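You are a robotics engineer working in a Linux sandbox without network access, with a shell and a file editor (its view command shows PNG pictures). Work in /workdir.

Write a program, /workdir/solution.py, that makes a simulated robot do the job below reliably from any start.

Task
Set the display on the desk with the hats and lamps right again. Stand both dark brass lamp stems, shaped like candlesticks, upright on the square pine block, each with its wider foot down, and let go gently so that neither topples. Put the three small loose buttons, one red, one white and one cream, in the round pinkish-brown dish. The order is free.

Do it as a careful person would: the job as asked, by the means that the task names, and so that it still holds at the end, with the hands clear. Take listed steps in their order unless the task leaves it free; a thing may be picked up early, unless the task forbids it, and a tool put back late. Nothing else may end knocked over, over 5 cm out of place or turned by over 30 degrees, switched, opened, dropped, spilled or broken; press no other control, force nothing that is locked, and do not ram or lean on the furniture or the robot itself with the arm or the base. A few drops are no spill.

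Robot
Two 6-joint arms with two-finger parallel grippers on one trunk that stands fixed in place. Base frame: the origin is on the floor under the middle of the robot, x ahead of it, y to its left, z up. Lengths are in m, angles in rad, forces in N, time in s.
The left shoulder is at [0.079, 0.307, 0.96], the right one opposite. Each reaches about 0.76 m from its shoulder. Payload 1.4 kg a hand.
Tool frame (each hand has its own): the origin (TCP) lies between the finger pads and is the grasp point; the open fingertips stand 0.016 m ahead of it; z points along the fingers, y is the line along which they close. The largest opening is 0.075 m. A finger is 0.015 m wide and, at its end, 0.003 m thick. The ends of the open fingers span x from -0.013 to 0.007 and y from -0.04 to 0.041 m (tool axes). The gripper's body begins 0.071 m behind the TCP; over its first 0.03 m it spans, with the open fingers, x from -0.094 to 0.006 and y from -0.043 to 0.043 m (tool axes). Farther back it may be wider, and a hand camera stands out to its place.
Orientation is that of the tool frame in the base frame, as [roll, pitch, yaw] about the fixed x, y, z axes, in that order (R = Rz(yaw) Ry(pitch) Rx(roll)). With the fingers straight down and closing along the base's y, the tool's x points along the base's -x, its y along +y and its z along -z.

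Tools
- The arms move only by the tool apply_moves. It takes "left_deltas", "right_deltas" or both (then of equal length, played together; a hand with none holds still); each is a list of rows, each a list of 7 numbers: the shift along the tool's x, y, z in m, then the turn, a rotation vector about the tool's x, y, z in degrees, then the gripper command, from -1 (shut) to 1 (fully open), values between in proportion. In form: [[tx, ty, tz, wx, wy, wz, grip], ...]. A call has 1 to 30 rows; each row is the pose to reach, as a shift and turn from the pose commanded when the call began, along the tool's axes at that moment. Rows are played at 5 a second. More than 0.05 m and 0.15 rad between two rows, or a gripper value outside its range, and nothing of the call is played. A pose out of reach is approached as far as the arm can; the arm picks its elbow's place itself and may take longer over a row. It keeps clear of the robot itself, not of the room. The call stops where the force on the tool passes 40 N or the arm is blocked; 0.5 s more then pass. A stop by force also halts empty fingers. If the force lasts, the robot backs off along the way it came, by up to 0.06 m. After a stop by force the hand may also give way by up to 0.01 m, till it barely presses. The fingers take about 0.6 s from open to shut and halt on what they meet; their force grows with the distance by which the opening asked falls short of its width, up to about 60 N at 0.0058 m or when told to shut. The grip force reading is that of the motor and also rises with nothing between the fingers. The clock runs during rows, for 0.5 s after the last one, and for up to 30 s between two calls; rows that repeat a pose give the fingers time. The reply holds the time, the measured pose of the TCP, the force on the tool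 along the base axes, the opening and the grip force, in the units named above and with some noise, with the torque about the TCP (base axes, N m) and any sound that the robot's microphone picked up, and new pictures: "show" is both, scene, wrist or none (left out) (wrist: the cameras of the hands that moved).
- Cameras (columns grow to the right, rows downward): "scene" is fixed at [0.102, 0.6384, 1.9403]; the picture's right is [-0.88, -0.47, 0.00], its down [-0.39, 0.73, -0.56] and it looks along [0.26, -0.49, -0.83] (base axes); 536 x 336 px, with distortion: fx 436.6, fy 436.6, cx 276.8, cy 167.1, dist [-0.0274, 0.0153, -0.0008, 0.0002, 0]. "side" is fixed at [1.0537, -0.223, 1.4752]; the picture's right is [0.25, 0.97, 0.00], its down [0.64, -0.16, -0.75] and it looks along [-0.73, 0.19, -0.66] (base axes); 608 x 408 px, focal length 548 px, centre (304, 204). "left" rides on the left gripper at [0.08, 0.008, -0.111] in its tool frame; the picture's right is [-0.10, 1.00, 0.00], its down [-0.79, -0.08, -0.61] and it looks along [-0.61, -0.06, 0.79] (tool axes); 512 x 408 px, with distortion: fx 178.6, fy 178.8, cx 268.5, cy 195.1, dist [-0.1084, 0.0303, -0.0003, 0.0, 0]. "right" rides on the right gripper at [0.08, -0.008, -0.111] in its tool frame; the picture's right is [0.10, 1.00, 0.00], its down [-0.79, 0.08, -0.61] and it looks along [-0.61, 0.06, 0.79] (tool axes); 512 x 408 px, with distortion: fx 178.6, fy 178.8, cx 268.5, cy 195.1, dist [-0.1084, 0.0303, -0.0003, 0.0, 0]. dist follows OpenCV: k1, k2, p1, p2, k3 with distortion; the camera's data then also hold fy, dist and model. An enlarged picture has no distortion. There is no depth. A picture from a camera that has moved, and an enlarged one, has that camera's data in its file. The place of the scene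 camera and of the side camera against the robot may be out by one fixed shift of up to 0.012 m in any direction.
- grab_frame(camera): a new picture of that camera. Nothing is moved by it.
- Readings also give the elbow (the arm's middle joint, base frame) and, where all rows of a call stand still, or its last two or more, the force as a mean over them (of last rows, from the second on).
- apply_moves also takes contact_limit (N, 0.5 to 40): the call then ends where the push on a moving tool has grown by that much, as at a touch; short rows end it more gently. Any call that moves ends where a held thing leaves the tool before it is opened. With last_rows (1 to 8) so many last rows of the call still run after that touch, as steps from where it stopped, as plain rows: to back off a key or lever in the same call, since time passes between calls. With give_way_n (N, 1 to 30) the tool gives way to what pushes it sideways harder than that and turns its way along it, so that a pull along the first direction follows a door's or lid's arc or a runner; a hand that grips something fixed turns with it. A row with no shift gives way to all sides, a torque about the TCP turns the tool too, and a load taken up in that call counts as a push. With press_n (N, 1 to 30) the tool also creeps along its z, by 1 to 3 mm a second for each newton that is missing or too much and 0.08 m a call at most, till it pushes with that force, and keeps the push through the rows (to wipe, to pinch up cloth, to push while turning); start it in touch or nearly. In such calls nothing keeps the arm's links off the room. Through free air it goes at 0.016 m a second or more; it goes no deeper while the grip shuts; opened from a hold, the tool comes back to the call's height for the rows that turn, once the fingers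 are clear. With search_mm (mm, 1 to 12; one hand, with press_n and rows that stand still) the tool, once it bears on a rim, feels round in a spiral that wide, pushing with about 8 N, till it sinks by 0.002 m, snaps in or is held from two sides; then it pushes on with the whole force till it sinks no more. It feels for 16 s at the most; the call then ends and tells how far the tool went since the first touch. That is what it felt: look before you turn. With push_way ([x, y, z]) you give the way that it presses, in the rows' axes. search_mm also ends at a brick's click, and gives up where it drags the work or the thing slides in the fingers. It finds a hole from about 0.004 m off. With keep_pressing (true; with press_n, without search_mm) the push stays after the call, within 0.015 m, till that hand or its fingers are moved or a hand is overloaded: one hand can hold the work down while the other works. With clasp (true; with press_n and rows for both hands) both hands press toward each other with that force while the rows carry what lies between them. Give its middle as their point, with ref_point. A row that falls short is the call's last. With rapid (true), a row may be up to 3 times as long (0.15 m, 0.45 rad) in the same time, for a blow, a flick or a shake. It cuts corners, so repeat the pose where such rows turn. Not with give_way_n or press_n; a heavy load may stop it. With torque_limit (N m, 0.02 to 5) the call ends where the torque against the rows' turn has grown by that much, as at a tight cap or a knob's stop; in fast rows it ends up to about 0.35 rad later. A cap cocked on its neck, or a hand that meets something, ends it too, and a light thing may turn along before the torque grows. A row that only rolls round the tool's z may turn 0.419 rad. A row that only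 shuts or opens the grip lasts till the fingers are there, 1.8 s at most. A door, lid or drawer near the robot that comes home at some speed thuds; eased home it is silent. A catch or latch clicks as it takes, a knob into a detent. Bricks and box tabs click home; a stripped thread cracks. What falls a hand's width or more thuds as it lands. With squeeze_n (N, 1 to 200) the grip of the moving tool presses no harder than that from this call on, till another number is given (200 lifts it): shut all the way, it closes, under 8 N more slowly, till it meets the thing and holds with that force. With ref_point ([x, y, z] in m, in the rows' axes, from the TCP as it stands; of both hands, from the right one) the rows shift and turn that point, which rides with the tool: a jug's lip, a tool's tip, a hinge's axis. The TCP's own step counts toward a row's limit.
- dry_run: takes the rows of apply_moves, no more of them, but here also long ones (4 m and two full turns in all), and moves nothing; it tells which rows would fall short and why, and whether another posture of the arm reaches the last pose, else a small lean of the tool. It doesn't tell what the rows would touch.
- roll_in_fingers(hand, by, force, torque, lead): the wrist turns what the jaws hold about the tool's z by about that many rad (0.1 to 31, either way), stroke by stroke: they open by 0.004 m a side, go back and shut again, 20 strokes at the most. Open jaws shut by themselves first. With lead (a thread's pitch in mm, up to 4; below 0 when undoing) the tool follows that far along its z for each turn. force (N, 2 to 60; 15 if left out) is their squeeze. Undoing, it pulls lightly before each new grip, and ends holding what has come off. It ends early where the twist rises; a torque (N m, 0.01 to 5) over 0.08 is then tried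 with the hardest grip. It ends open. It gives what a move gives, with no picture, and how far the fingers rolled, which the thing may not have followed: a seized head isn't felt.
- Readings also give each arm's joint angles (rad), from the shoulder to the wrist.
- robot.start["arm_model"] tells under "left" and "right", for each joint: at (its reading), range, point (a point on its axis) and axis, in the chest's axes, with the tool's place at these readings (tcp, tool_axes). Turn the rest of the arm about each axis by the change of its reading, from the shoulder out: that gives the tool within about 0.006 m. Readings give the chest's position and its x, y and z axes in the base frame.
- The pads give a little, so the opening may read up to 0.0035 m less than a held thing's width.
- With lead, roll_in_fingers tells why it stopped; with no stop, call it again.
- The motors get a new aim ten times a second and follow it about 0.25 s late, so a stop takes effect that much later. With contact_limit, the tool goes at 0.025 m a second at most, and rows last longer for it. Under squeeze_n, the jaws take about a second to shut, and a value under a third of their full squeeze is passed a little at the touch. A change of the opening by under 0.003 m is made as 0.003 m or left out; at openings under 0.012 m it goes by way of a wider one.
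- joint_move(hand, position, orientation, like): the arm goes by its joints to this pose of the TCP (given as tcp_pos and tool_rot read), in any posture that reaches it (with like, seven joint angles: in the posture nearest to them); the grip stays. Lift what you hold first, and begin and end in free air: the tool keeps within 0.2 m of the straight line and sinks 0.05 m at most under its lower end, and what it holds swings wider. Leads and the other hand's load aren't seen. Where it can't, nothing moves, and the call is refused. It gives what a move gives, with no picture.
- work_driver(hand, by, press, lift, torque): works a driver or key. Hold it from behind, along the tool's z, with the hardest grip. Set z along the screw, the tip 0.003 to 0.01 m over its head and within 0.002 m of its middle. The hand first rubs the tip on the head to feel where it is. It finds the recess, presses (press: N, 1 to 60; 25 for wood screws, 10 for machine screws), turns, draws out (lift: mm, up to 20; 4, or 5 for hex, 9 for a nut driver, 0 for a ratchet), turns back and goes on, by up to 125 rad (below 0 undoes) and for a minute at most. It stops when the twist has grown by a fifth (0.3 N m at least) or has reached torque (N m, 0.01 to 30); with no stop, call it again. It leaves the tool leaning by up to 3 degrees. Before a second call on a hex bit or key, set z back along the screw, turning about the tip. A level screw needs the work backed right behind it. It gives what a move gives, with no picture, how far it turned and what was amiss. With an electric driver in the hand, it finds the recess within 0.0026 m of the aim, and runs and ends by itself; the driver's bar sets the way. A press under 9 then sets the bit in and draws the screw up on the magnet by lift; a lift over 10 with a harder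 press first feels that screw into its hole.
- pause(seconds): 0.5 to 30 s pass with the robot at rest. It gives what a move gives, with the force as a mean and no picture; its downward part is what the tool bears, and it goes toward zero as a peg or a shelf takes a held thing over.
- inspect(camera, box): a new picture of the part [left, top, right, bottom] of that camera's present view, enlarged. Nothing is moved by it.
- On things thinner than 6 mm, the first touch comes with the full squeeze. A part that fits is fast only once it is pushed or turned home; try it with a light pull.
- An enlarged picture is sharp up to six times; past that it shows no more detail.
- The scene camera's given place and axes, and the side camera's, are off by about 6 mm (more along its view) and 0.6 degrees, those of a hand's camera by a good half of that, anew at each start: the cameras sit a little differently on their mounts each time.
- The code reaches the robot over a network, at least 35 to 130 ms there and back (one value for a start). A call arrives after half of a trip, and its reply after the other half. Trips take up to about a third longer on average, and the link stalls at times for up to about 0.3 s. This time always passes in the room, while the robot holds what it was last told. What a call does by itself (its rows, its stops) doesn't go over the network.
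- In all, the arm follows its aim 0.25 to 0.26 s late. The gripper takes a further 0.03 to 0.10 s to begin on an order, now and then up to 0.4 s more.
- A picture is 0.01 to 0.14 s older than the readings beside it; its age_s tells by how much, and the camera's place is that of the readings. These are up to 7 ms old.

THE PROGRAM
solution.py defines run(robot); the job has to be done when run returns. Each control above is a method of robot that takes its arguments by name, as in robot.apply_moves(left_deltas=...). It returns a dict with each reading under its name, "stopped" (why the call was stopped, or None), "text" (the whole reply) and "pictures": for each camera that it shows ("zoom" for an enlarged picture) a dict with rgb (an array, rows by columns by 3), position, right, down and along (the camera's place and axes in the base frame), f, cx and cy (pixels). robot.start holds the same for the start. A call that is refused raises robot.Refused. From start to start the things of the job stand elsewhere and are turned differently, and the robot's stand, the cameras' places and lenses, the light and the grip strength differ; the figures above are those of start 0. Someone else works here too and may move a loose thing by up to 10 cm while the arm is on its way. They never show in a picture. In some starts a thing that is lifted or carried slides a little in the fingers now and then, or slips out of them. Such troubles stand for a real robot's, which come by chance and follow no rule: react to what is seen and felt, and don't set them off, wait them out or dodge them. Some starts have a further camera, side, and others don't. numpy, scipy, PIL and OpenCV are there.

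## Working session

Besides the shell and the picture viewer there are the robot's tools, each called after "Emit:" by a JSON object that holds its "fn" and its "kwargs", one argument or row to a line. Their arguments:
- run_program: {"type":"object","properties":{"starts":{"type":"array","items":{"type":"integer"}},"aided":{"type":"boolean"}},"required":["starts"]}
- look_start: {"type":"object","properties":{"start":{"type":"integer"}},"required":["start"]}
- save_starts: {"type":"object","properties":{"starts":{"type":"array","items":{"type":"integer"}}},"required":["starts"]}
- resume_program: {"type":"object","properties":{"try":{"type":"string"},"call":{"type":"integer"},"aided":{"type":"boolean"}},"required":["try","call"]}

Start 0 reads:
clock: 0.0
left_tcp_pos: [0.2951, 0.4138, 0.9939]
left_tool_rot: [3.133, 0.0, 3.141]
left_contact_force: [0.3, -0.2, -0.2]
left_torque: [0.0, -0.04, -0.03]
left_grip_width: 0.075
left_grip_force: 0.1
left_joint angles: [-0.382, 0.108, 0.0, 1.655, 1.374, 1.58, -0.382]
left_elbow: [0.105, 0.3181, 1.222]
right_tcp_pos: [0.3076, -0.2462, 1.0278]
right_tool_rot: [3.137, -0.003, 3.141]
right_contact_force: [-0.1, -1.0, 0.0]
right_torque: [0.04, 0.0, 0.03]
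right_grip_width: 0.075
right_grip_force: 0.1
right_joint angles: [0.18, 0.11, 0.0, 1.518, 1.515, 1.566, 0.18]
right_elbow: [0.1081, -0.2909, 1.2219]
chest position: [0.0, -0.0, 0.96]
chest axes: [[1.0, 0.0, 0.0], [0.0, 1.0, 0.0], [0.0, 0.0, 1.0]]
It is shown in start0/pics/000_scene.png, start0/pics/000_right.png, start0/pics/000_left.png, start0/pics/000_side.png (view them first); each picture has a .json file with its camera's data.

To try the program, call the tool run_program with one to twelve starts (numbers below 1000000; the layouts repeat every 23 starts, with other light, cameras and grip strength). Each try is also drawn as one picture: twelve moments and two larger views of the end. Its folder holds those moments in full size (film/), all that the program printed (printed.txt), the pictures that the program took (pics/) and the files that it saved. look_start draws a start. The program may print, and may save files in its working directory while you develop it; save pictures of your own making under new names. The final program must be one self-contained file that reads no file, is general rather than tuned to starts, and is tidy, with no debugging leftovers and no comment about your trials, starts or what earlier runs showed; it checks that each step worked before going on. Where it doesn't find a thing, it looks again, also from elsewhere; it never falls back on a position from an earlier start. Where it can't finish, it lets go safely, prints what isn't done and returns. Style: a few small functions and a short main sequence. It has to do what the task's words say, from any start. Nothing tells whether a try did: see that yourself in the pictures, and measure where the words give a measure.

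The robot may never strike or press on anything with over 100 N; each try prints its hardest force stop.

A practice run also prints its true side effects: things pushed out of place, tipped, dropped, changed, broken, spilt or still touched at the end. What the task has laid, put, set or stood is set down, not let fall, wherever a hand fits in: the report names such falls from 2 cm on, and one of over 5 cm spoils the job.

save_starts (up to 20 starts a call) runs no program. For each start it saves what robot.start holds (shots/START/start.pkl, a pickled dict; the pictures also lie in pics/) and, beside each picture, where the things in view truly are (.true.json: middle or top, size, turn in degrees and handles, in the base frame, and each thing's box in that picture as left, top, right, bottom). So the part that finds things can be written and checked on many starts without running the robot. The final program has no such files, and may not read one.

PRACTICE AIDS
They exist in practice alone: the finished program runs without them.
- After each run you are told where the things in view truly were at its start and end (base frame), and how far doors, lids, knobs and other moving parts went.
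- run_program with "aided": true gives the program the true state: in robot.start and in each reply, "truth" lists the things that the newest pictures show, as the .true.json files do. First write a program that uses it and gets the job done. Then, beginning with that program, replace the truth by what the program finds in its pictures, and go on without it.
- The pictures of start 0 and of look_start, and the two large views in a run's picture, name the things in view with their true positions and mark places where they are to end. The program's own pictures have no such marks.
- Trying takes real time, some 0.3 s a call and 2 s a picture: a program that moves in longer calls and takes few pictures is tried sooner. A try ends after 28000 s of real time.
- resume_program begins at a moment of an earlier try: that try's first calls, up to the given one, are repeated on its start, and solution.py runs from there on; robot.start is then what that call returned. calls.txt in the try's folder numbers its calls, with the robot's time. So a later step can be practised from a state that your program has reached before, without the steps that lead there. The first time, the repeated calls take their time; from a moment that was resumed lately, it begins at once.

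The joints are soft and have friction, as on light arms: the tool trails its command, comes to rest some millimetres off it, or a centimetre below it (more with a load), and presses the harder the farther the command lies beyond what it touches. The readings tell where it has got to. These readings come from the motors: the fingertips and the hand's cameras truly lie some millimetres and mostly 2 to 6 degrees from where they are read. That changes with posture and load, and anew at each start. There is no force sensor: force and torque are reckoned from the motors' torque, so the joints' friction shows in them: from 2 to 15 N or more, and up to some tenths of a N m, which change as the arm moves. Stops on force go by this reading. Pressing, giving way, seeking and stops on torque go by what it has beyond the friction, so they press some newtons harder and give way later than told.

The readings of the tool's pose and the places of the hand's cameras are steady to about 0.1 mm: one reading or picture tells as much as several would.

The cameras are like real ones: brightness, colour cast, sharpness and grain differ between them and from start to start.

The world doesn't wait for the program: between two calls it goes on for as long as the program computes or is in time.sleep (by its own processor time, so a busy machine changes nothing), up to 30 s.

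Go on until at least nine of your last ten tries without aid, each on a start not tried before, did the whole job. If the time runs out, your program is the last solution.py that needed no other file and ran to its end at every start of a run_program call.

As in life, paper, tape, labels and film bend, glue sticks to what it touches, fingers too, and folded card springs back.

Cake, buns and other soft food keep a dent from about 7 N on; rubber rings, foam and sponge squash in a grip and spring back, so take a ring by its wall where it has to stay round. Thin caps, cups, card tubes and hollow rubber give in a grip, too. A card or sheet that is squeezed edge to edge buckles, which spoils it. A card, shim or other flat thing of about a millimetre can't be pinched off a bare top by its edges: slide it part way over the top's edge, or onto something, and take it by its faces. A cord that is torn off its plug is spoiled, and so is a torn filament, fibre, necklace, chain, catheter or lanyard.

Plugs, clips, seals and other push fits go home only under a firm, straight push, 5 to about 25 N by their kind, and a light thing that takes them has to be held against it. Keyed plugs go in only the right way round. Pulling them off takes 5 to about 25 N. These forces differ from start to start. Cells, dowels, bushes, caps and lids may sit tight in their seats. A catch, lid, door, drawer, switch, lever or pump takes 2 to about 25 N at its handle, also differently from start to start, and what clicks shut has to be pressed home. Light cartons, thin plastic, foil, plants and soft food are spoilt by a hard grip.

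```bash
cd /workdir; ls -laR . | head -50; cat start0/pics/*.json; nproc; python3 -c "import cv2, scipy, numpy; print(cv2.__version__, scipy.__version__, numpy.__version__)"; pip list 2>/dev/null
```

```text
.:
total 16
drwxr-xr-x  4 agent agent 4096 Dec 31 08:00 .
drwxr-xr-x 22 root  root  4096 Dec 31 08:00 ..
drwxr-xr-x  2 agent agent 4096 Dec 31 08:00 pics
drwxr-xr-x  3 agent agent 4096 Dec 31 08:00 start0

./pics:
total 8
drwxr-xr-x 2 agent agent 4096 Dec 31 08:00 .
drwxr-xr-x 4 agent agent 4096 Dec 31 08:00 ..

./start0:
total 12
drwxr-xr-x 3 agent agent 4096 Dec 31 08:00 .
drwxr-xr-x 4 agent agent 4096 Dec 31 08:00 ..
drwxr-xr-x 2 agent agent 4096 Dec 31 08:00 pics

./start0/pics:
total 1488
drwxr-xr-x 2 agent agent   4096 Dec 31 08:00 .
drwxr-xr-x 3 agent agent   4096 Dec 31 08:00 ..
-rw-r--r-- 1 agent agent    274 Jan  1  1970 000_left.json
-rw-r--r-- 1 agent agent 354837 Jan  1  1970 000_left.png
-rw-r--r-- 1 agent agent    273 Jan  1  1970 000_right.json
-rw-r--r-- 1 agent agent 361309 Jan  1  1970 000_right.png
-rw-r--r-- 1 agent agent    277 Jan  1  1970 000_scene.json
-rw-r--r-- 1 agent agent 304595 Jan  1  1970 000_scene.png
-rw-r--r-- 1 agent agent    196 Jan  1  1970 000_side.json
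-rw-r--r-- 1 agent agent 469854 Jan  1  1970 000_side.png
{"position": [0.2154, 0.4207, 1.1037], "right": [0.0963, 0.9953, 0.0111], "down": [0.7868, -0.083, 0.6117], "along": [0.6097, -0.0502, -0.7911], "f": 178.6, "cx": 268.5, "cy": 195.1, "fy": 178.8, "dist": [-0.1084, 0.0303, -0.0003, 0.0, 0], "model": "radial", "age_s": 0.019}{"position": [0.2267, -0.2547, 1.1379], "right": [-0.0978, 0.9952, 0.007], "down": [0.7884, 0.0732, 0.6109], "along": [0.6074, 0.0653, -0.7917], "f": 178.6, "cx": 268.5, "cy": 195.1, "fy": 178.8, "dist": [-0.1084, 0.0303, -0.0003, 0.0, 0], "model": "radial", "age_s": 0.02}{"position": [0.102, 0.6384, 1.9403], "right": [-0.8826, -0.4701, 0.0], "down": [-0.3899, 0.7322, -0.5585], "along": [0.2625, -0.4929, -0.8295], "f": 436.6, "cx": 276.8, "cy": 167.1, "fy": 436.6, "dist": [-0.0274, 0.0153, -0.0008, 0.0002, 0], "model": "radial", "age_s": 0.076}{"position": [1.0537, -0.223, 1.4752], "right": [0.2495, 0.9684, 0.0], "down": [0.639, -0.1647, -0.7514], "along": [-0.7276, 0.1875, -0.6598], "f": 548.2, "cx": 304.0, "cy": 204.0, "age_s": 0.096}2
4.12.0 1.16.1 2.3.5
```

View /workdir/start0/pics/000_scene.png

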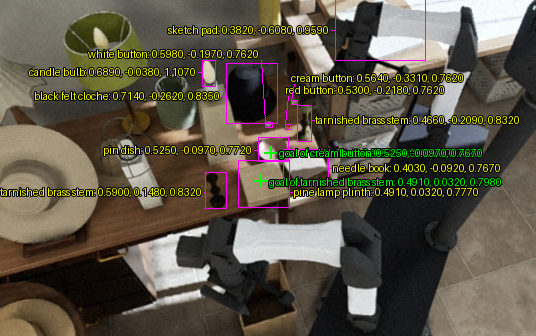

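View /workdir/start0/pics/000_right.png

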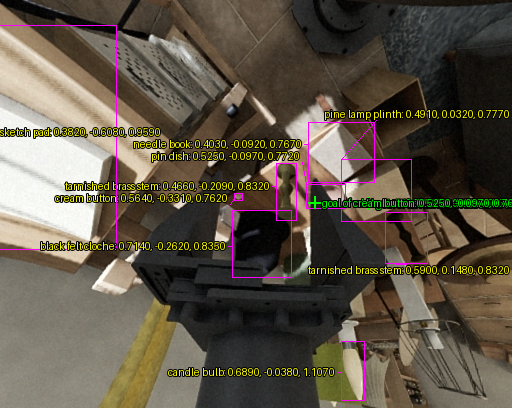

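View /workdir/start0/pics/000_left.png

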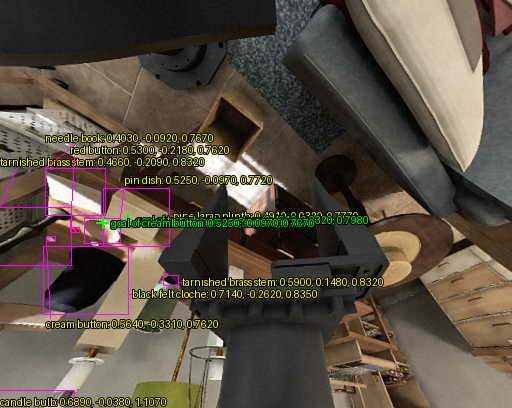

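View /workdir/start0/pics/000_side.png

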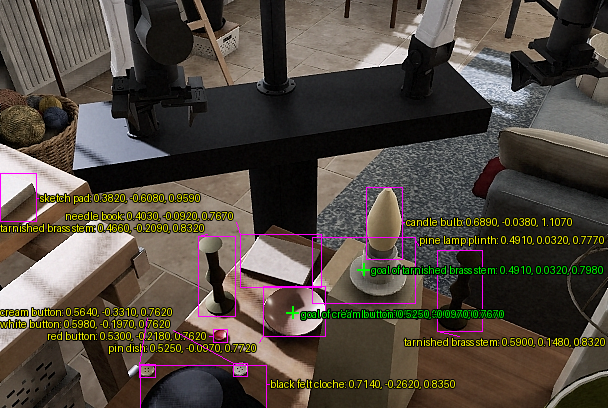

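Emit:
{"fn": "save_starts", "kwargs": {
  "starts": [0,1,2,3,4,5,6,7,8,9,10,11,12,13,14,15,16,17,18,19]
}}

```text
shots/0: start.pkl, pics/000_scene.true.json, pics/000_right.true.json, pics/000_left.true.json, pics/000_side.true.json
shots/1: start.pkl, pics/000_scene.true.json, pics/000_right.true.json, pics/000_left.true.json, pics/000_side.true.json
shots/2: start.pkl, pics/000_scene.true.json, pics/000_right.true.json, pics/000_left.true.json, pics/000_side.true.json
shots/3: start.pkl, pics/000_scene.true.json, pics/000_right.true.json, pics/000_left.true.json, pics/000_side.true.json
shots/4: start.pkl, pics/000_scene.true.json, pics/000_right.true.json, pics/000_left.true.json, pics/000_side.true.json
shots/5: start.pkl, pics/000_scene.true.json, pics/000_right.true.json, pics/000_left.true.json, pics/000_side.true.json
shots/6: start.pkl, pics/000_scene.true.json, pics/000_right.true.json, pics/000_left.true.json, pics/000_side.true.json
shots/7: start.pkl, pics/000_scene.true.json, pics/000_right.true.json, pics/000_left.true.json, pics/000_side.true.json
shots/8: start.pkl, pics/000_scene.true.json, pics/000_right.true.json, pics/000_left.true.json, pics/000_side.true.json
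shots/9: start.pkl, pics/000_scene.true.json, pics/000_right.true.json, pics/000_left.true.json, pics/000_side.true.json
shots/10: start.pkl, pics/000_scene.true.json, pics/000_right.true.json, pics/000_left.true.json, pics/000_side.true.json
shots/11: start.pkl, pics/000_scene.true.json, pics/000_right.true.json, pics/000_left.true.json, pics/000_side.true.json
shots/12: start.pkl, pics/000_scene.true.json, pics/000_right.true.json, pics/000_left.true.json, pics/000_side.true.json
shots/13: start.pkl, pics/000_scene.true.json, pics/000_right.true.json, pics/000_left.true.json, pics/000_side.true.json
shots/14: start.pkl, pics/000_scene.true.json, pics/000_right.true.json, pics/000_left.true.json, pics/000_side.true.json
shots/15: start.pkl, pics/000_scene.true.json, pics/000_right.true.json, pics/000_left.true.json, pics/000_side.true.json
shots/16: start.pkl, pics/000_scene.true.json, pics/000_right.true.json, pics/000_left.true.json, pics/000_side.true.json
shots/17: start.pkl, pics/000_scene.true.json, pics/000_right.true.json, pics/000_left.true.json, pics/000_side.true.json
shots/18: start.pkl, pics/000_scene.true.json, pics/000_right.true.json, pics/000_left.true.json, pics/000_side.true.json
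shots/19: start.pkl, pics/000_scene.true.json, pics/000_right.true.json, pics/000_left.true.json, pics/000_side.true.json
```

Emit:
{"fn": "save_starts", "kwargs": {
  "starts": [20,21,22,23,24,25,26,27,28,29,30,31,32,33,34,35,36,37,38,39]
}}

```text
shots/20: start.pkl, pics/000_scene.true.json, pics/000_right.true.json, pics/000_left.true.json, pics/000_side.true.json
shots/21: start.pkl, pics/000_scene.true.json, pics/000_right.true.json, pics/000_left.true.json, pics/000_side.true.json
shots/22: start.pkl, pics/000_scene.true.json, pics/000_right.true.json, pics/000_left.true.json, pics/000_side.true.json
shots/23: start.pkl, pics/000_scene.true.json, pics/000_right.true.json, pics/000_left.true.json, pics/000_side.true.json
shots/24: start.pkl, pics/000_scene.true.json, pics/000_right.true.json, pics/000_left.true.json, pics/000_side.true.json
shots/25: start.pkl, pics/000_scene.true.json, pics/000_right.true.json, pics/000_left.true.json, pics/000_side.true.json
shots/26: start.pkl, pics/000_scene.true.json, pics/000_right.true.json, pics/000_left.true.json, pics/000_side.true.json
shots/27: start.pkl, pics/000_scene.true.json, pics/000_right.true.json, pics/000_left.true.json, pics/000_side.true.json
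shots/28: start.pkl, pics/000_scene.true.json, pics/000_right.true.json, pics/000_left.true.json, pics/000_side.true.json
shots/29: start.pkl, pics/000_scene.true.json, pics/000_right.true.json, pics/000_left.true.json, pics/000_side.true.json
shots/30: start.pkl, pics/000_scene.true.json, pics/000_right.true.json, pics/000_left.true.json, pics/000_side.true.json
shots/31: start.pkl, pics/000_scene.true.json, pics/000_right.true.json, pics/000_left.true.json, pics/000_side.true.json
shots/32: start.pkl, pics/000_scene.true.json, pics/000_right.true.json, pics/000_left.true.json, pics/000_side.true.json
shots/33: start.pkl, pics/000_scene.true.json, pics/000_right.true.json, pics/000_left.true.json, pics/000_side.true.json
shots/34: start.pkl, pics/000_scene.true.json, pics/000_right.true.json, pics/000_left.true.json, pics/000_side.true.json
shots/35: start.pkl, pics/000_scene.true.json, pics/000_right.true.json, pics/000_left.true.json, pics/000_side.true.json
shots/36: start.pkl, pics/000_scene.true.json, pics/000_right.true.json, pics/000_left.true.json, pics/000_side.true.json
shots/37: start.pkl, pics/000_scene.true.json, pics/000_right.true.json, pics/000_left.true.json, pics/000_side.true.json
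shots/38: start.pkl, pics/000_scene.true.json, pics/000_right.true.json, pics/000_left.true.json, pics/000_side.true.json
shots/39: start.pkl, pics/000_scene.true.json, pics/000_right.true.json, pics/000_left.true.json, pics/000_side.true.json
```

```bash
cd /workdir; ls -R shots/0; cat shots/0/pics/000_scene.true.json; echo; python3 -c "
import pickle, numpy as np
s=pickle.load(open('shots/0/start.pkl','rb'))
for k,v in s.items():
    if k=='pictures':
        for c,p in v.items(): print(c,{a:(b.shape if a=='rgb' else b) for a,b in p.items()})
    else: print(k,repr(v))
"
```

```text
shots/0:
pics
start.pkl

shots/0/pics:
000_left.json
000_left.png
000_left.true.json
000_right.json
000_right.png
000_right.true.json
000_scene.json
000_scene.png
000_scene.true.json
000_side.json
000_side.png
000_side.true.json
{"time_s": 0.0, "things": [{"name": "tarnished brass stem", "centre": [0.59, 0.148, 0.832], "size": [0.044, 0.042, 0.145], "yaw": -65.0, "tilt": 0, "foot_top_z": [0.76, 0.905], "box": [205, 172, 226, 208]}, {"name": "pine lamp plinth", "centre": [0.491, 0.032, 0.777], "size": [0.13, 0.13, 0.035], "yaw": -135.0, "tilt": 0, "foot_top_z": [0.76, 0.795], "box": [238, 160, 289, 207]}, {"name": "tarnished brass stem", "centre": [0.466, -0.209, 0.832], "size": [0.044, 0.042, 0.145], "yaw": -137.0, "tilt": 0, "foot_top_z": [0.76, 0.905], "box": [297, 105, 311, 141]}, {"name": "red button", "centre": [0.53, -0.218, 0.762], "size": [0.022, 0.022, 0.005], "yaw": -161.0, "tilt": 0, "foot_top_z": [0.76, 0.765], "box": [285, 124, 291, 129]}, {"name": "pin dish", "centre": [0.525, -0.097, 0.772], "size": [0.1, 0.1, 0.024], "yaw": -135.0, "tilt": 0, "foot_top_z": [0.76, 0.784], "box": [258, 137, 288, 161]}, {"name": "white button", "centre": [0.598, -0.197, 0.762], "size": [0.022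, 0.022, 0.005], "yaw": -165.0, "tilt": 0, "foot_top_z": [0.76, 0.765], "box": [265, 122, 272, 127]}, {"name": "cream button", "centre": [0.564, -0.331, 0.762], "size": [0.022, 0.022, 0.005], "yaw": -92.0, "tilt": 0, "foot_top_z": [0.76, 0.765], "box": [291, 100, 297, 104]}, {"name": "needle book", "centre": [0.403, -0.092, 0.767], "size": [0.12, 0.09, 0.014], "yaw": -125.0, "tilt": 0, "foot_top_z": [0.76, 0.774], "box": [283, 149, 328, 185]}, {"name": "sketch pad", "centre": [0.382, -0.608, 0.959], "size": [0.2, 0.26, 0.018], "yaw": -127.0, "tilt": 0, "foot_top_z": [0.95, 0.968], "box": [335, -1, 425, 60]}, {"name": "candle bulb", "centre": [0.689, -0.038, 1.107], "size": [0.034, 0.033, 0.083], "yaw": -135.0, "tilt": 0, "foot_top_z": [1.065, 1.148], "box": [202, 60, 215, 86]}, {"name": "black felt cloche", "centre": [0.714, -0.262, 0.835], "size": [0.2, 0.2, 0.15], "yaw": -135.0, "tilt": 0, "foot_top_z": [0.76, 0.91], "box": [226, 63, 277, 123]}]}
stopped None
text 'clock: 0.0\nleft_tcp_pos: [0.2951, 0.4138, 0.9939]\nleft_tool_rot: [3.133, 0.0, 3.141]\nleft_contact_force: [0.3, -0.2, -0.2]\nleft_torque: [0.0, -0.04, -0.03]\nleft_grip_width: 0.075\nleft_grip_force: 0.1\nleft_joint angles: [-0.382, 0.108, 0.0, 1.655, 1.374, 1.58, -0.382]\nleft_elbow: [0.105, 0.3181, 1.222]\nright_tcp_pos: [0.3076, -0.2462, 1.0278]\nright_tool_rot: [3.137, -0.003, 3.141]\nright_contact_force: [-0.1, -1.0, 0.0]\nright_torque: [0.04, 0.0, 0.03]\nright_grip_width: 0.075\nright_grip_force: 0.1\nright_joint angles: [0.18, 0.11, 0.0, 1.518, 1.515, 1.566, 0.18]\nright_elbow: [0.1081, -0.2909, 1.2219]\nchest position: [0.0, -0.0, 0.96]\nchest axes: [[1.0, 0.0, 0.0], [0.0, 1.0, 0.0], [0.0, 0.0, 1.0]]'
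clock 0.0
left_tcp_pos [0.2951, 0.4138, 0.9939]
left_tool_rot [3.133, 0.0, 3.141]
left_contact_force [0.3, -0.2, -0.2]
left_torque [0.0, -0.04, -0.03]
left_grip_width 0.075
left_grip_force 0.1
left_joint angles [-0.382, 0.108, 0.0, 1.655, 1.374, 1.58, -0.382]
left_elbow [0.105, 0.3181, 1.222]
right_tcp_pos [0.3076, -0.2462, 1.0278]
right_tool_rot [3.137, -0.003, 3.141]
right_contact_force [-0.1, -1.0, 0.0]
right_torque [0.04, 0.0, 0.03]
right_grip_width 0.075
right_grip_force 0.1
right_joint angles [0.18, 0.11, 0.0, 1.518, 1.515, 1.566, 0.18]
right_elbow [0.1081, -0.2909, 1.2219]
chest position [0.0, -0.0, 0.96]
chest axes [[1.0, 0.0, 0.0], [0.0, 1.0, 0.0], [0.0, 0.0, 1.0]]
scene {'position': array([0.102 , 0.6384, 1.9403]), 'right': array([-0.8826, -0.4701,  0.    ]), 'down': array([-0.3899,  0.7322, -0.5585]), 'along': array([ 0.2625, -0.4929, -0.8295]), 'f': 436.6, 'cx': 276.8, 'cy': 167.1, 'fy': 436.6, 'dist': array([-0.0274,  0.0153, -0.0008,  0.0002,  0.    ]), 'model': 'radial', 'age_s': 0.076, 'rgb': (336, 536, 3)}
right {'position': array([ 0.2267, -0.2547,  1.1379]), 'right': array([-0.0978,  0.9952,  0.007 ]), 'down': array([0.7884, 0.0732, 0.6109]), 'along': array([ 0.6074,  0.0653, -0.7917]), 'f': 178.6, 'cx': 268.5, 'cy': 195.1, 'fy': 178.8, 'dist': array([-0.1084,  0.0303, -0.0003,  0.    ,  0.    ]), 'model': 'radial', 'age_s': 0.02, 'rgb': (408, 512, 3)}
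left {'position': array([0.2154, 0.4207, 1.1037]), 'right': array([0.0963, 0.9953, 0.0111]), 'down': array([ 0.7868, -0.083 ,  0.6117]), 'along': array([ 0.6097, -0.0502, -0.7911]), 'f': 178.6, 'cx': 268.5, 'cy': 195.1, 'fy': 178.8, 'dist': array([-0.1084,  0.0303, -0.0003,  0.    ,  0.    ]), 'model': 'radial', 'age_s': 0.019, 'rgb': (408, 512, 3)}
side {'position': array([ 1.0537, -0.223 ,  1.4752]), 'right': array([0.2495, 0.9684, 0.    ]), 'down': array([ 0.639 , -0.1647, -0.7514]), 'along': array([-0.7276,  0.1875, -0.6598]), 'f': 548.2, 'cx': 304.0, 'cy': 204.0, 'age_s': 0.096, 'rgb': (408, 608, 3)}
arm_model {'left': {'at': [-0.38293, 0.10891, 0.0, 1.65527, 1.37427, 1.57917, -0.38205], 'range': [[-2.58309, 3.01942], [-1.53589, 2.05949], [0.0, 0.0], [0.03491, 3.05433], [-1.53589, 1.53589], [0.03491, 3.10669], [-2.05949, 2.05949]], 'point': [[0.06, 0.3, -0.0409], [0.0786, 0.3074, 0.0], [0.0786, 0.3074, 0.0], [0.1052, 0.3182, 0.2624], [0.3389, 0.4123, 0.2742], [0.3757, 0.4272, 0.2003], [0.3391, 0.4127, 0.1649]], 'axis': [[0.0, 0.0, -1.0], [-0.3736, 0.9276, 0.0], [0.0, 0.0, 0.0], [-0.3736, 0.9276, 0.0], [-0.3736, 0.9276, 0.0], [0.9276, 0.3736, 0.0032], [0.0002, -0.0089, 1.0]], 'slides': [False, False, False, False, False, False, False], 'tcp': [0.2951, 0.4138, 0.0339], 'tool_axes': [[-1.0, -0.0008, 0.0002], [-0.0008, 1.0, 0.0089], [-0.0002, 0.0089, -1.0]]}, 'right': {'at': [0.18012, 0.11013, 0.0, 1.51879, 1.51512, 1.56573, 0.17959], 'range': [[-2.58309, 3.01942], [-1.53589, 2.05949], [0.0, 0.0], [0.03491, 3.05433], [-1.53589, 1.53589], [0.03491, 3.10669], [-2.05949, 2.05949]], 'point': [[0.06, -0.3, -0.0409], [0.0797, -0.2964, 0.0], [0.0797, -0.2964, 0.0], [0.1082, -0.2912, 0.2624], [0.3523, -0.2468, 0.3081], [0.391, -0.2397, 0.234], [0.352, -0.2467, 0.1988]], 'axis':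 [[0.0, 0.0, 1.0], [-0.1791, 0.9838, 0.0], [0.0, 0.0, 0.0], [-0.1791, 0.9838, 0.0], [-0.1791, 0.9838, 0.0], [-0.9838, -0.1791, 0.0023], [-0.0032, 0.0046, -1.0]], 'slides': [False, False, False, False, False, False, False], 'tcp': [0.3076, -0.2461, 0.0679], 'tool_axes': [[-1.0, -0.0004, 0.0032], [-0.0004, 1.0, 0.0046], [-0.0032, 0.0046, -1.0]]}}
```

```bash
cd /workdir; cat > lay.py <<'E'
import json,glob,pickle,numpy as np
def things(i):
    out=[]
    for f in sorted(glob.glob(f'shots/{i}/pics/*.true.json')):
        for t in json.load(open(f))['things']:
            if not any(o['name']==t['name'] and o.get('centre')==t.get('centre') for o in out): out.append(t)
    return out
if __name__=='__main__':
  for i in range(26):
    s=pickle.load(open(f'shots/{i}/start.pkl','rb'))
    print(i,list(s['pictures']),s['pictures']['scene']['position'],s['pictures']['scene']['f'],s['left_tcp_pos'],s['right_tcp_pos'])
    print('   ','; '.join(f"{t['name'][-11:]} {t['centre']} {int(t['yaw'])}"+(f" T{t['tilt']}" if t['tilt'] else '') for t in sorted(things(i),key=lambda t:t['name'])))
E
python3 lay.py
```

```text
0 ['scene', 'right', 'left', 'side'] [0.102  0.6384 1.9403] 436.6 [0.2951, 0.4138, 0.9939] [0.3076, -0.2462, 1.0278]
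    felt cloche [0.714, -0.262, 0.835] -135; candle bulb [0.689, -0.038, 1.107] -135; ream button [0.564, -0.331, 0.762] -92; needle book [0.403, -0.092, 0.767] -125; pin dish [0.525, -0.097, 0.772] -135; lamp plinth [0.491, 0.032, 0.777] -135; red button [0.53, -0.218, 0.762] -161; sketch pad [0.382, -0.608, 0.959] -127;  brass stem [0.59, 0.148, 0.832] -65;  brass stem [0.466, -0.209, 0.832] -137; hite button [0.598, -0.197, 0.762] -165
1 ['scene', 'right', 'left', 'side'] [ 0.9341 -0.3259  1.4871] 404.4 [0.2944, 0.4104, 0.9947] [0.2907, -0.2651, 0.9959]
    shade frame [0.705, 0.238, 1.061] -135; felt cloche [0.643, -0.262, 0.835] -135; candle bulb [0.618, -0.038, 1.107] -135; ream button [0.486, -0.322, 0.762] -74; needle book [0.332, -0.092, 0.767] -125; pin dish [0.455, -0.097, 0.772] -135; lamp plinth [0.421, 0.032, 0.777] -135; red button [0.564, -0.161, 0.762] 81; sketch pad [0.311, -0.608, 0.959] -127;  stone lamp [0.618, -0.038, 0.912] -135;  brass stem [0.487, 0.121, 0.832] 134;  brass stem [0.383, -0.181, 0.832] 127; hite button [0.508, -0.199, 0.762] -26
2 ['scene', 'right', 'left', 'side'] [0.5981 0.953  1.6554] 444.2 [0.2944, 0.4156, 0.9933] [0.298, -0.2575, 0.9963]
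    felt cloche [0.679, -0.226, 0.835] -135; ream button [0.537, -0.282, 0.762] -11; needle book [0.368, -0.056, 0.767] -125; pin dish [0.505, -0.097, 0.772] 52; lamp plinth [0.456, 0.067, 0.777] -135; red button [0.525, -0.199, 0.762] 9; sketch pad [0.347, -0.573, 0.959] -127;  brass stem [0.539, 0.149, 0.832] 56;  brass stem [0.439, -0.175, 0.832] -27; hite button [0.488, -0.247, 0.762] -70
3 ['scene', 'right', 'left', 'side'] [0.6685 0.5371 1.5469] 444.2 [0.2992, 0.3998, 0.9949] [0.312, -0.2813, 0.9967]
    felt cloche [0.679, -0.297, 0.835] -135; candle bulb [0.653, -0.073, 1.107] -135; ream button [0.565, -0.184, 0.762] 45; needle book [0.368, -0.127, 0.767] -125; pin dish [0.49, -0.132, 0.772] -135; lamp plinth [0.456, -0.003, 0.777] -135; red button [0.503, -0.276, 0.762] -32; sketch pad [0.347, -0.643, 0.959] -127;  stone lamp [0.653, -0.073, 0.912] -135;  brass stem [0.562, 0.142, 0.832] 121;  brass stem [0.441, -0.246, 0.832] 112; hite button [0.519, -0.331, 0.762] 34
4 ['scene', 'right', 'left', 'side'] [0.5123 0.611  1.5024] 444.2 [0.2978, 0.4039, 1.0147] [0.2852, -0.2725, 0.9959]
    felt cloche [0.679, -0.297, 0.835] -135; candle bulb [0.653, -0.074, 1.107] -135; ream button [0.427, -0.212, 0.762] 37; needle book [0.368, -0.127, 0.767] -125; pin dish [0.49, -0.132, 0.772] -135; lamp plinth [0.456, -0.004, 0.777] -135; red button [0.462, -0.286, 0.762] 8; sketch pad [0.346, -0.643, 0.959] -127;  stone lamp [0.653, -0.074, 0.912] -135;  brass stem [0.627, 0.127, 0.832] -94;  brass stem [0.555, -0.209, 0.832] 164; hite button [0.482, -0.246, 0.762] -46
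5 ['scene', 'right', 'left', 'side'] [0.6862 0.4566 1.563 ] 444.2 [0.299, 0.3972, 0.9947] [0.3121, -0.2385, 0.9962]
    felt cloche [0.679, -0.297, 0.835] -135; candle bulb [0.653, -0.073, 1.107] -135; ream button [0.46, -0.29, 0.762] -135; needle book [0.368, -0.127, 0.767] -125; pin dish [0.49, -0.132, 0.772] -135; lamp plinth [0.456, -0.003, 0.777] -135; red button [0.505, -0.269, 0.762] 24; sketch pad [0.347, -0.643, 0.959] -127;  stone lamp [0.653, -0.073, 0.912] -135;  brass stem [0.603, 0.09, 0.832] 133;  brass stem [0.426, -0.254, 0.832] 37; hite button [0.559, -0.193, 0.762] -168
6 ['scene', 'right', 'left', 'side'] [ 0.9765 -0.0614  1.5792] 444.2 [0.3029, 0.393, 0.9961] [0.3171, -0.234, 1.0231]
    felt cloche [0.679, -0.297, 0.835] -135; candle bulb [0.653, -0.074, 1.107] -135; ream button [0.436, -0.274, 0.762] -114; needle book [0.368, -0.127, 0.767] -125; pin dish [0.49, -0.132, 0.772] -135; lamp plinth [0.456, -0.004, 0.777] -135; red button [0.537, -0.355, 0.762] 105; sketch pad [0.346, -0.643, 0.959] -127;  stone lamp [0.653, -0.074, 0.912] -135;  brass stem [0.528, 0.087, 0.832] 45;  brass stem [0.422, -0.204, 0.832] 133; hite button [0.541, -0.231, 0.762] -124
7 ['scene', 'right', 'left', 'side'] [ 1.0632 -0.1746  1.9302] 444.2 [0.3047, 0.3863, 0.9954] [0.2797, -0.2779, 0.9963]
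    felt cloche [0.679, -0.297, 0.835] -135; candle bulb [0.653, -0.074, 1.107] -135; ream button [0.469, -0.289, 0.762] -52; needle book [0.368, -0.127, 0.767] -125; pin dish [0.544, -0.187, 0.772] 45; lamp plinth [0.456, -0.004, 0.777] -135; red button [0.512, -0.273, 0.762] -18; sketch pad [0.346, -0.643, 0.959] -127;  stone lamp [0.653, -0.074, 0.912] -135;  brass stem [0.514, 0.084, 0.832] -37;  brass stem [0.423, -0.206, 0.832] -114; hite button [0.528, -0.344, 0.762] 26
8 ['scene', 'right', 'left', 'side'] [0.4326 0.5511 1.5994] 444.2 [0.2995, 0.4001, 0.9954] [0.3382, -0.3091, 0.9967]
    shade frame [0.705, 0.238, 1.061] -135; felt cloche [0.643, -0.262, 0.835] -135; candle bulb [0.618, -0.038, 1.107] -135; ream button [0.441, -0.231, 0.762] 22; needle book [0.332, -0.092, 0.767] -125; pin dish [0.455, -0.097, 0.772] -135; lamp plinth [0.421, 0.032, 0.777] -135; red button [0.495, -0.209, 0.762] 36; sketch pad [0.311, -0.608, 0.959] -127;  stone lamp [0.618, -0.038, 0.912] -135;  brass stem [0.528, 0.077, 0.832] -69;  brass stem [0.403, -0.184, 0.832] 102; hite button [0.548, -0.349, 0.762] 95;  cloth roll [0.668, -0.477, 1.125] -135
9 ['scene', 'right', 'left', 'side'] [0.5144 0.64   1.538 ] 444.2 [0.2855, 0.429, 0.994] [0.3254, -0.2234, 0.9964]
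    felt cloche [0.714, -0.262, 0.835] -135; candle bulb [0.689, -0.038, 1.107] -135; ream button [0.576, -0.176, 0.762] -152; needle book [0.403, -0.092, 0.767] -125; pin dish [0.525, -0.097, 0.772] -135; lamp plinth [0.491, 0.032, 0.777] -135; red button [0.548, -0.224, 0.762] 39; sketch pad [0.382, -0.608, 0.959] -127;  stone lamp [0.689, -0.038, 0.912] -135;  brass stem [0.629, 0.161, 0.832] -103;  brass stem [0.463, -0.176, 0.832] -108; hite button [0.6, -0.129, 0.762] 154
10 ['scene', 'right', 'left', 'side'] [ 1.154  -0.2196  1.8667] 444.2 [0.2891, 0.4247, 0.995] [0.3137, -0.2407, 0.9961]
    felt cloche [0.679, -0.226, 0.835] -135; candle bulb [0.653, -0.003, 1.107] -135; ream button [0.54, -0.304, 0.762] -77; needle book [0.368, -0.056, 0.767] -125; pin dish [0.49, -0.061, 0.772] -135; lamp plinth [0.456, 0.067, 0.777] -135; red button [0.483, -0.255, 0.762] -46; sketch pad [0.347, -0.573, 0.959] -127;  stone lamp [0.653, -0.003, 0.912] -135;  brass stem [0.624, 0.197, 0.832] -69;  brass stem [0.506, -0.18, 0.832] 53; hite button [0.579, -0.125, 0.762] 117
11 ['scene', 'right', 'left', 'side'] [0.5084 0.4855 1.6024] 444.2 [0.3086, 0.3024, 0.9967] [0.2777, -0.2795, 0.9956]
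    felt cloche [0.679, -0.368, 0.835] -135; candle bulb [0.653, -0.144, 1.107] -135; ream button [0.541, -0.317, 0.762] -63; needle book [0.368, -0.198, 0.767] -125; pin dish [0.49, -0.203, 0.772] -135; lamp plinth [0.456, -0.074, 0.777] -135; red button [0.564, -0.276, 0.762] 49; sketch pad [0.346, -0.714, 0.959] -127;  stone lamp [0.653, -0.144, 0.912] -135;  brass stem [0.67, -0.013, 0.832] -47;  brass stem [0.426, -0.325, 0.832] 145; hite button [0.523, -0.425, 0.762] 103
12 ['scene', 'right', 'left', 'side'] [0.535  0.8377 1.7878] 444.2 [0.2959, 0.4115, 0.9943] [0.3298, -0.2157, 0.9961]
    shade frame [0.705, 0.238, 1.061] -135; felt cloche [0.643, -0.262, 0.835] -135; candle bulb [0.618, -0.038, 1.107] -135; ream button [0.54, -0.167, 0.762] 166; needle book [0.332, -0.092, 0.767] -125; pin dish [0.455, -0.097, 0.772] -135; lamp plinth [0.421, 0.032, 0.777] -135; red button [0.427, -0.249, 0.762] -126; sketch pad [0.311, -0.608, 0.959] -127;  stone lamp [0.618, -0.038, 0.912] -135;  brass stem [0.581, 0.146, 0.832] -80;  brass stem [0.395, -0.173, 0.832] 4; hite button [0.456, -0.285, 0.762] 180;  cloth roll [0.668, -0.477, 1.125] -135
13 ['scene', 'right', 'left', 'side'] [ 1.0062 -0.5515  1.7973] 444.2 [0.2882, 0.4199, 0.9934] [0.3202, -0.2298, 0.9964]
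    felt cloche [0.714, -0.261, 0.835] -135; candle bulb [0.689, -0.038, 1.107] -135; ream button [0.509, -0.243, 0.762] -43; needle book [0.403, -0.092, 0.767] -125; pin dish [0.525, -0.097, 0.772] -135; lamp plinth [0.491, 0.032, 0.777] -135; red button [0.537, -0.283, 0.762] -118; sketch pad [0.382, -0.608, 0.959] -127;  stone lamp [0.689, -0.038, 0.912] -135;  brass stem [0.624, 0.188, 0.832] -19;  brass stem [0.462, -0.171, 0.832] 113; hite button [0.604, -0.161, 0.762] -56
14 ['scene', 'right', 'left', 'side'] [0.7555 0.8515 1.7903] 444.2 [0.2727, 0.4467, 1.0128] [0.2385, -0.1348, 0.9963]
    ream button [0.6, -0.229, 0.762] -100; needle book [0.438, 0.014, 0.767] -125; pin dish [0.561, 0.009, 0.772] -135; lamp plinth [0.527, 0.138, 0.777] -135; red button [0.61, -0.11, 0.762] -114; sketch pad [0.417, -0.502, 0.959] -127;  brass stem [0.654, 0.172, 0.832] 6;  brass stem [0.513, -0.124, 0.832] 59; hite button [0.557, -0.151, 0.762] 40
15 ['scene', 'right', 'left', 'side'] [0.5301 0.8974 1.6815] 444.2 [0.3114, 0.3648, 0.9936] [0.2907, -0.2663, 0.9961]
    felt cloche [0.679, -0.368, 0.835] -135; candle bulb [0.653, -0.144, 1.107] -135; ream button [0.468, -0.304, 0.762] -164; needle book [0.368, -0.198, 0.767] -125; pin dish [0.49, -0.203, 0.772] -135; lamp plinth [0.456, -0.074, 0.777] -135; red button [0.514, -0.425, 0.762] -171;  stone lamp [0.653, -0.144, 0.912] -135;  brass stem [0.554, 0.006, 0.832] -171;  brass stem [0.55, -0.283, 0.832] -34; hite button [0.529, -0.337, 0.762] -61
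16 ['scene', 'right', 'left', 'side'] [0.5807 0.6962 1.4205] 444.2 [0.3007, 0.3919, 0.9931] [0.3386, -0.2739, 0.9966]
    felt cloche [0.679, -0.297, 0.835] -135; candle bulb [0.653, -0.074, 1.107] -135; ream button [0.46, -0.265, 0.762] -35; needle book [0.368, -0.127, 0.767] -125; pin dish [0.49, -0.132, 0.772] -135; lamp plinth [0.456, -0.004, 0.777] -135; red button [0.513, -0.281, 0.762] 63; sketch pad [0.346, -0.643, 0.959] -127;  stone lamp [0.653, -0.074, 0.912] -135;  brass stem [0.629, 0.098, 0.832] -146;  brass stem [0.429, -0.204, 0.832] -35; hite button [0.514, -0.347, 0.762] 169
17 ['scene', 'right', 'left', 'side'] [0.5004 0.6828 1.4221] 444.2 [0.2983, 0.3982, 0.9937] [0.3276, -0.3269, 0.9964]
    felt cloche [0.679, -0.297, 0.835] -135; candle bulb [0.653, -0.074, 1.107] -135; ream button [0.54, -0.343, 0.762] 10; needle book [0.368, -0.127, 0.767] -125; pin dish [0.49, -0.132, 0.772] -135; lamp plinth [0.456, -0.004, 0.777] -135; red button [0.489, -0.24, 0.762] -65; sketch pad [0.346, -0.643, 0.959] -127;  stone lamp [0.653, -0.074, 0.912] -135;  brass stem [0.519, 0.106, 0.832] -175;  brass stem [0.417, -0.236, 0.832] -65; hite button [0.596, -0.193, 0.762] 7;  cloth roll [0.704, -0.513, 1.125] -135
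18 ['scene', 'right', 'left', 'side'] [0.5199 0.675  1.4383] 444.2 [0.3019, 0.3939, 0.993] [0.2721, -0.2839, 1.0165]
    felt cloche [0.679, -0.297, 0.835] -135; candle bulb [0.653, -0.073, 1.107] -135; ream button [0.511, -0.353, 0.762] 18; needle book [0.368, -0.127, 0.767] -125; pin dish [0.49, -0.132, 0.772] -135; lamp plinth [0.456, -0.003, 0.777] -135; red button [0.516, -0.216, 0.762] -145; sketch pad [0.347, -0.643, 0.959] -127;  brass stem [0.609, 0.096, 0.832] -164;  brass stem [0.46, -0.243, 0.832] -107; hite button [0.503, -0.285, 0.762] -137
19 ['scene', 'right', 'left', 'side'] [ 0.9662 -0.4544  1.3553] 380.7 [0.277, 0.4383, 0.9939] [0.3014, -0.1452, 1.023]
    ream button [0.568, -0.262, 0.762] 33; needle book [0.438, -0.056, 0.767] -125; pin dish [0.561, -0.061, 0.772] -135; lamp plinth [0.527, 0.067, 0.777] -135; red button [0.642, -0.095, 0.762] 65; sketch pad [0.417, -0.573, 0.959] -127;  brass stem [0.679, 0.211, 0.832] -154;  brass stem [0.489, -0.132, 0.832] -131; hite button [0.545, -0.163, 0.762] -34
20 ['scene', 'right', 'left', 'side'] [0.6165 0.7162 1.3715] 444.2 [0.2999, 0.3988, 0.9953] [0.3141, -0.2373, 0.9964]
    felt cloche [0.679, -0.297, 0.835] -135; candle bulb [0.653, -0.073, 1.107] -135; ream button [0.502, -0.297, 0.762] -137; needle book [0.368, -0.127, 0.767] -125; pin dish [0.49, -0.132, 0.772] -135; lamp plinth [0.456, -0.003, 0.777] -135; red button [0.57, -0.167, 0.762] -172; sketch pad [0.347, -0.643, 0.959] -127;  stone lamp [0.653, -0.073, 0.912] -135;  brass stem [0.571, 0.139, 0.832] 134;  brass stem [0.429, -0.242, 0.832] 83; hite button [0.538, -0.353, 0.762] 166
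21 ['scene', 'right', 'left', 'side'] [0.1658 0.6717 1.907 ] 444.2 [0.294, 0.4087, 0.9951] [0.3283, -0.2169, 0.9962]
    felt cloche [0.679, -0.297, 0.835] -135; candle bulb [0.653, -0.074, 1.107] -135; ream button [0.472, -0.272, 0.762] 17; needle book [0.368, -0.127, 0.767] -125; pin dish [0.49, -0.132, 0.772] -135; lamp plinth [0.514, 0.056, 0.777] 54; red button [0.544, -0.239, 0.762] 170; sketch pad [0.346, -0.643, 0.959] -127;  stone lamp [0.653, -0.074, 0.912] -135;  brass stem [0.595, 0.151, 0.832] 92;  brass stem [0.416, -0.245, 0.832] -127; hite button [0.58, -0.212, 0.762] -153
22 ['scene', 'right', 'left', 'side'] [ 0.8803 -0.0874  1.6175] 444.2 [0.2856, 0.4241, 0.9951] [0.2891, -0.1667, 0.9963]
    felt cloche [0.679, -0.226, 0.835] -135; candle bulb [0.653, -0.003, 1.107] -135; ream button [0.542, -0.27, 0.762] -153; needle book [0.368, -0.056, 0.767] -125; pin dish [0.49, -0.061, 0.772] -135; lamp plinth [0.456, 0.067, 0.777] -135; red button [0.52, -0.143, 0.762] -112; sketch pad [0.347, -0.573, 0.959] -127;  stone lamp [0.653, -0.003, 0.912] -135;  brass stem [0.563, 0.19, 0.832] 122;  brass stem [0.443, -0.163, 0.832] 147; hite button [0.465, -0.229, 0.762] -55
23 ['scene', 'right', 'left', 'side'] [0.1684 0.441  1.6583] 444.2 [0.2918, 0.412, 0.9944] [0.3211, -0.2283, 0.9962]
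    felt cloche [0.714, -0.262, 0.835] -135; candle bulb [0.689, -0.038, 1.107] -135; ream button [0.564, -0.331, 0.762] -92; needle book [0.403, -0.092, 0.767] -125; pin dish [0.525, -0.097, 0.772] -135; lamp plinth [0.491, 0.032, 0.777] -135; red button [0.53, -0.218, 0.762] -161; sketch pad [0.382, -0.608, 0.959] -127;  stone lamp [0.689, -0.038, 0.912] -135;  brass stem [0.59, 0.148, 0.832] -65;  brass stem [0.466, -0.209, 0.832] -137; hite button [0.598, -0.197, 0.762] -165
24 ['scene', 'right', 'left', 'side'] [0.9542 0.0057 1.556 ] 444.2 [0.2954, 0.4112, 0.9943] [0.2814, -0.1767, 1.0329]
    shade frame [0.705, 0.238, 1.061] -135; felt cloche [0.643, -0.262, 0.835] -135; candle bulb [0.618, -0.038, 1.107] -135; ream button [0.486, -0.322, 0.762] -74; needle book [0.332, -0.092, 0.767] -125; pin dish [0.455, -0.097, 0.772] -135; lamp plinth [0.421, 0.032, 0.777] -135; red button [0.564, -0.161, 0.762] 81; sketch pad [0.311, -0.608, 0.959] -127;  stone lamp [0.618, -0.038, 0.912] -135;  brass stem [0.487, 0.121, 0.832] 134;  brass stem [0.383, -0.181, 0.832] 127; hite button [0.508, -0.199, 0.762] -26
25 ['scene', 'right', 'left', 'side'] [0.4436 0.5549 1.5951] 444.2 [0.2921, 0.4143, 0.9938] [0.2825, -0.1756, 0.9965]
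    felt cloche [0.679, -0.226, 0.835] -135; candle bulb [0.653, -0.003, 1.107] -135; ream button [0.537, -0.282, 0.762] -11; needle book [0.368, -0.056, 0.767] -125; pin dish [0.505, -0.097, 0.772] 52; lamp plinth [0.456, 0.067, 0.777] -135; red button [0.525, -0.199, 0.762] 9; sketch pad [0.347, -0.573, 0.959] -127;  stone lamp [0.653, -0.003, 0.912] -135;  brass stem [0.539, 0.149, 0.832] 56;  brass stem [0.439, -0.175, 0.832] -27; hite button [0.488, -0.247, 0.762] -70
```

```bash
cd /workdir; python3 -c "
from PIL import Image
for k in range(2):
  im=Image.new('RGB',(536*3,336*4))
  for j in range(12):
    im.paste(Image.open(f'shots/{k*12+j}/pics/000_scene.png'),(536*(j%3),336*(j//3)))
  im.save(f'pics/m{k}.png')
"
```

```text
(no output)
```

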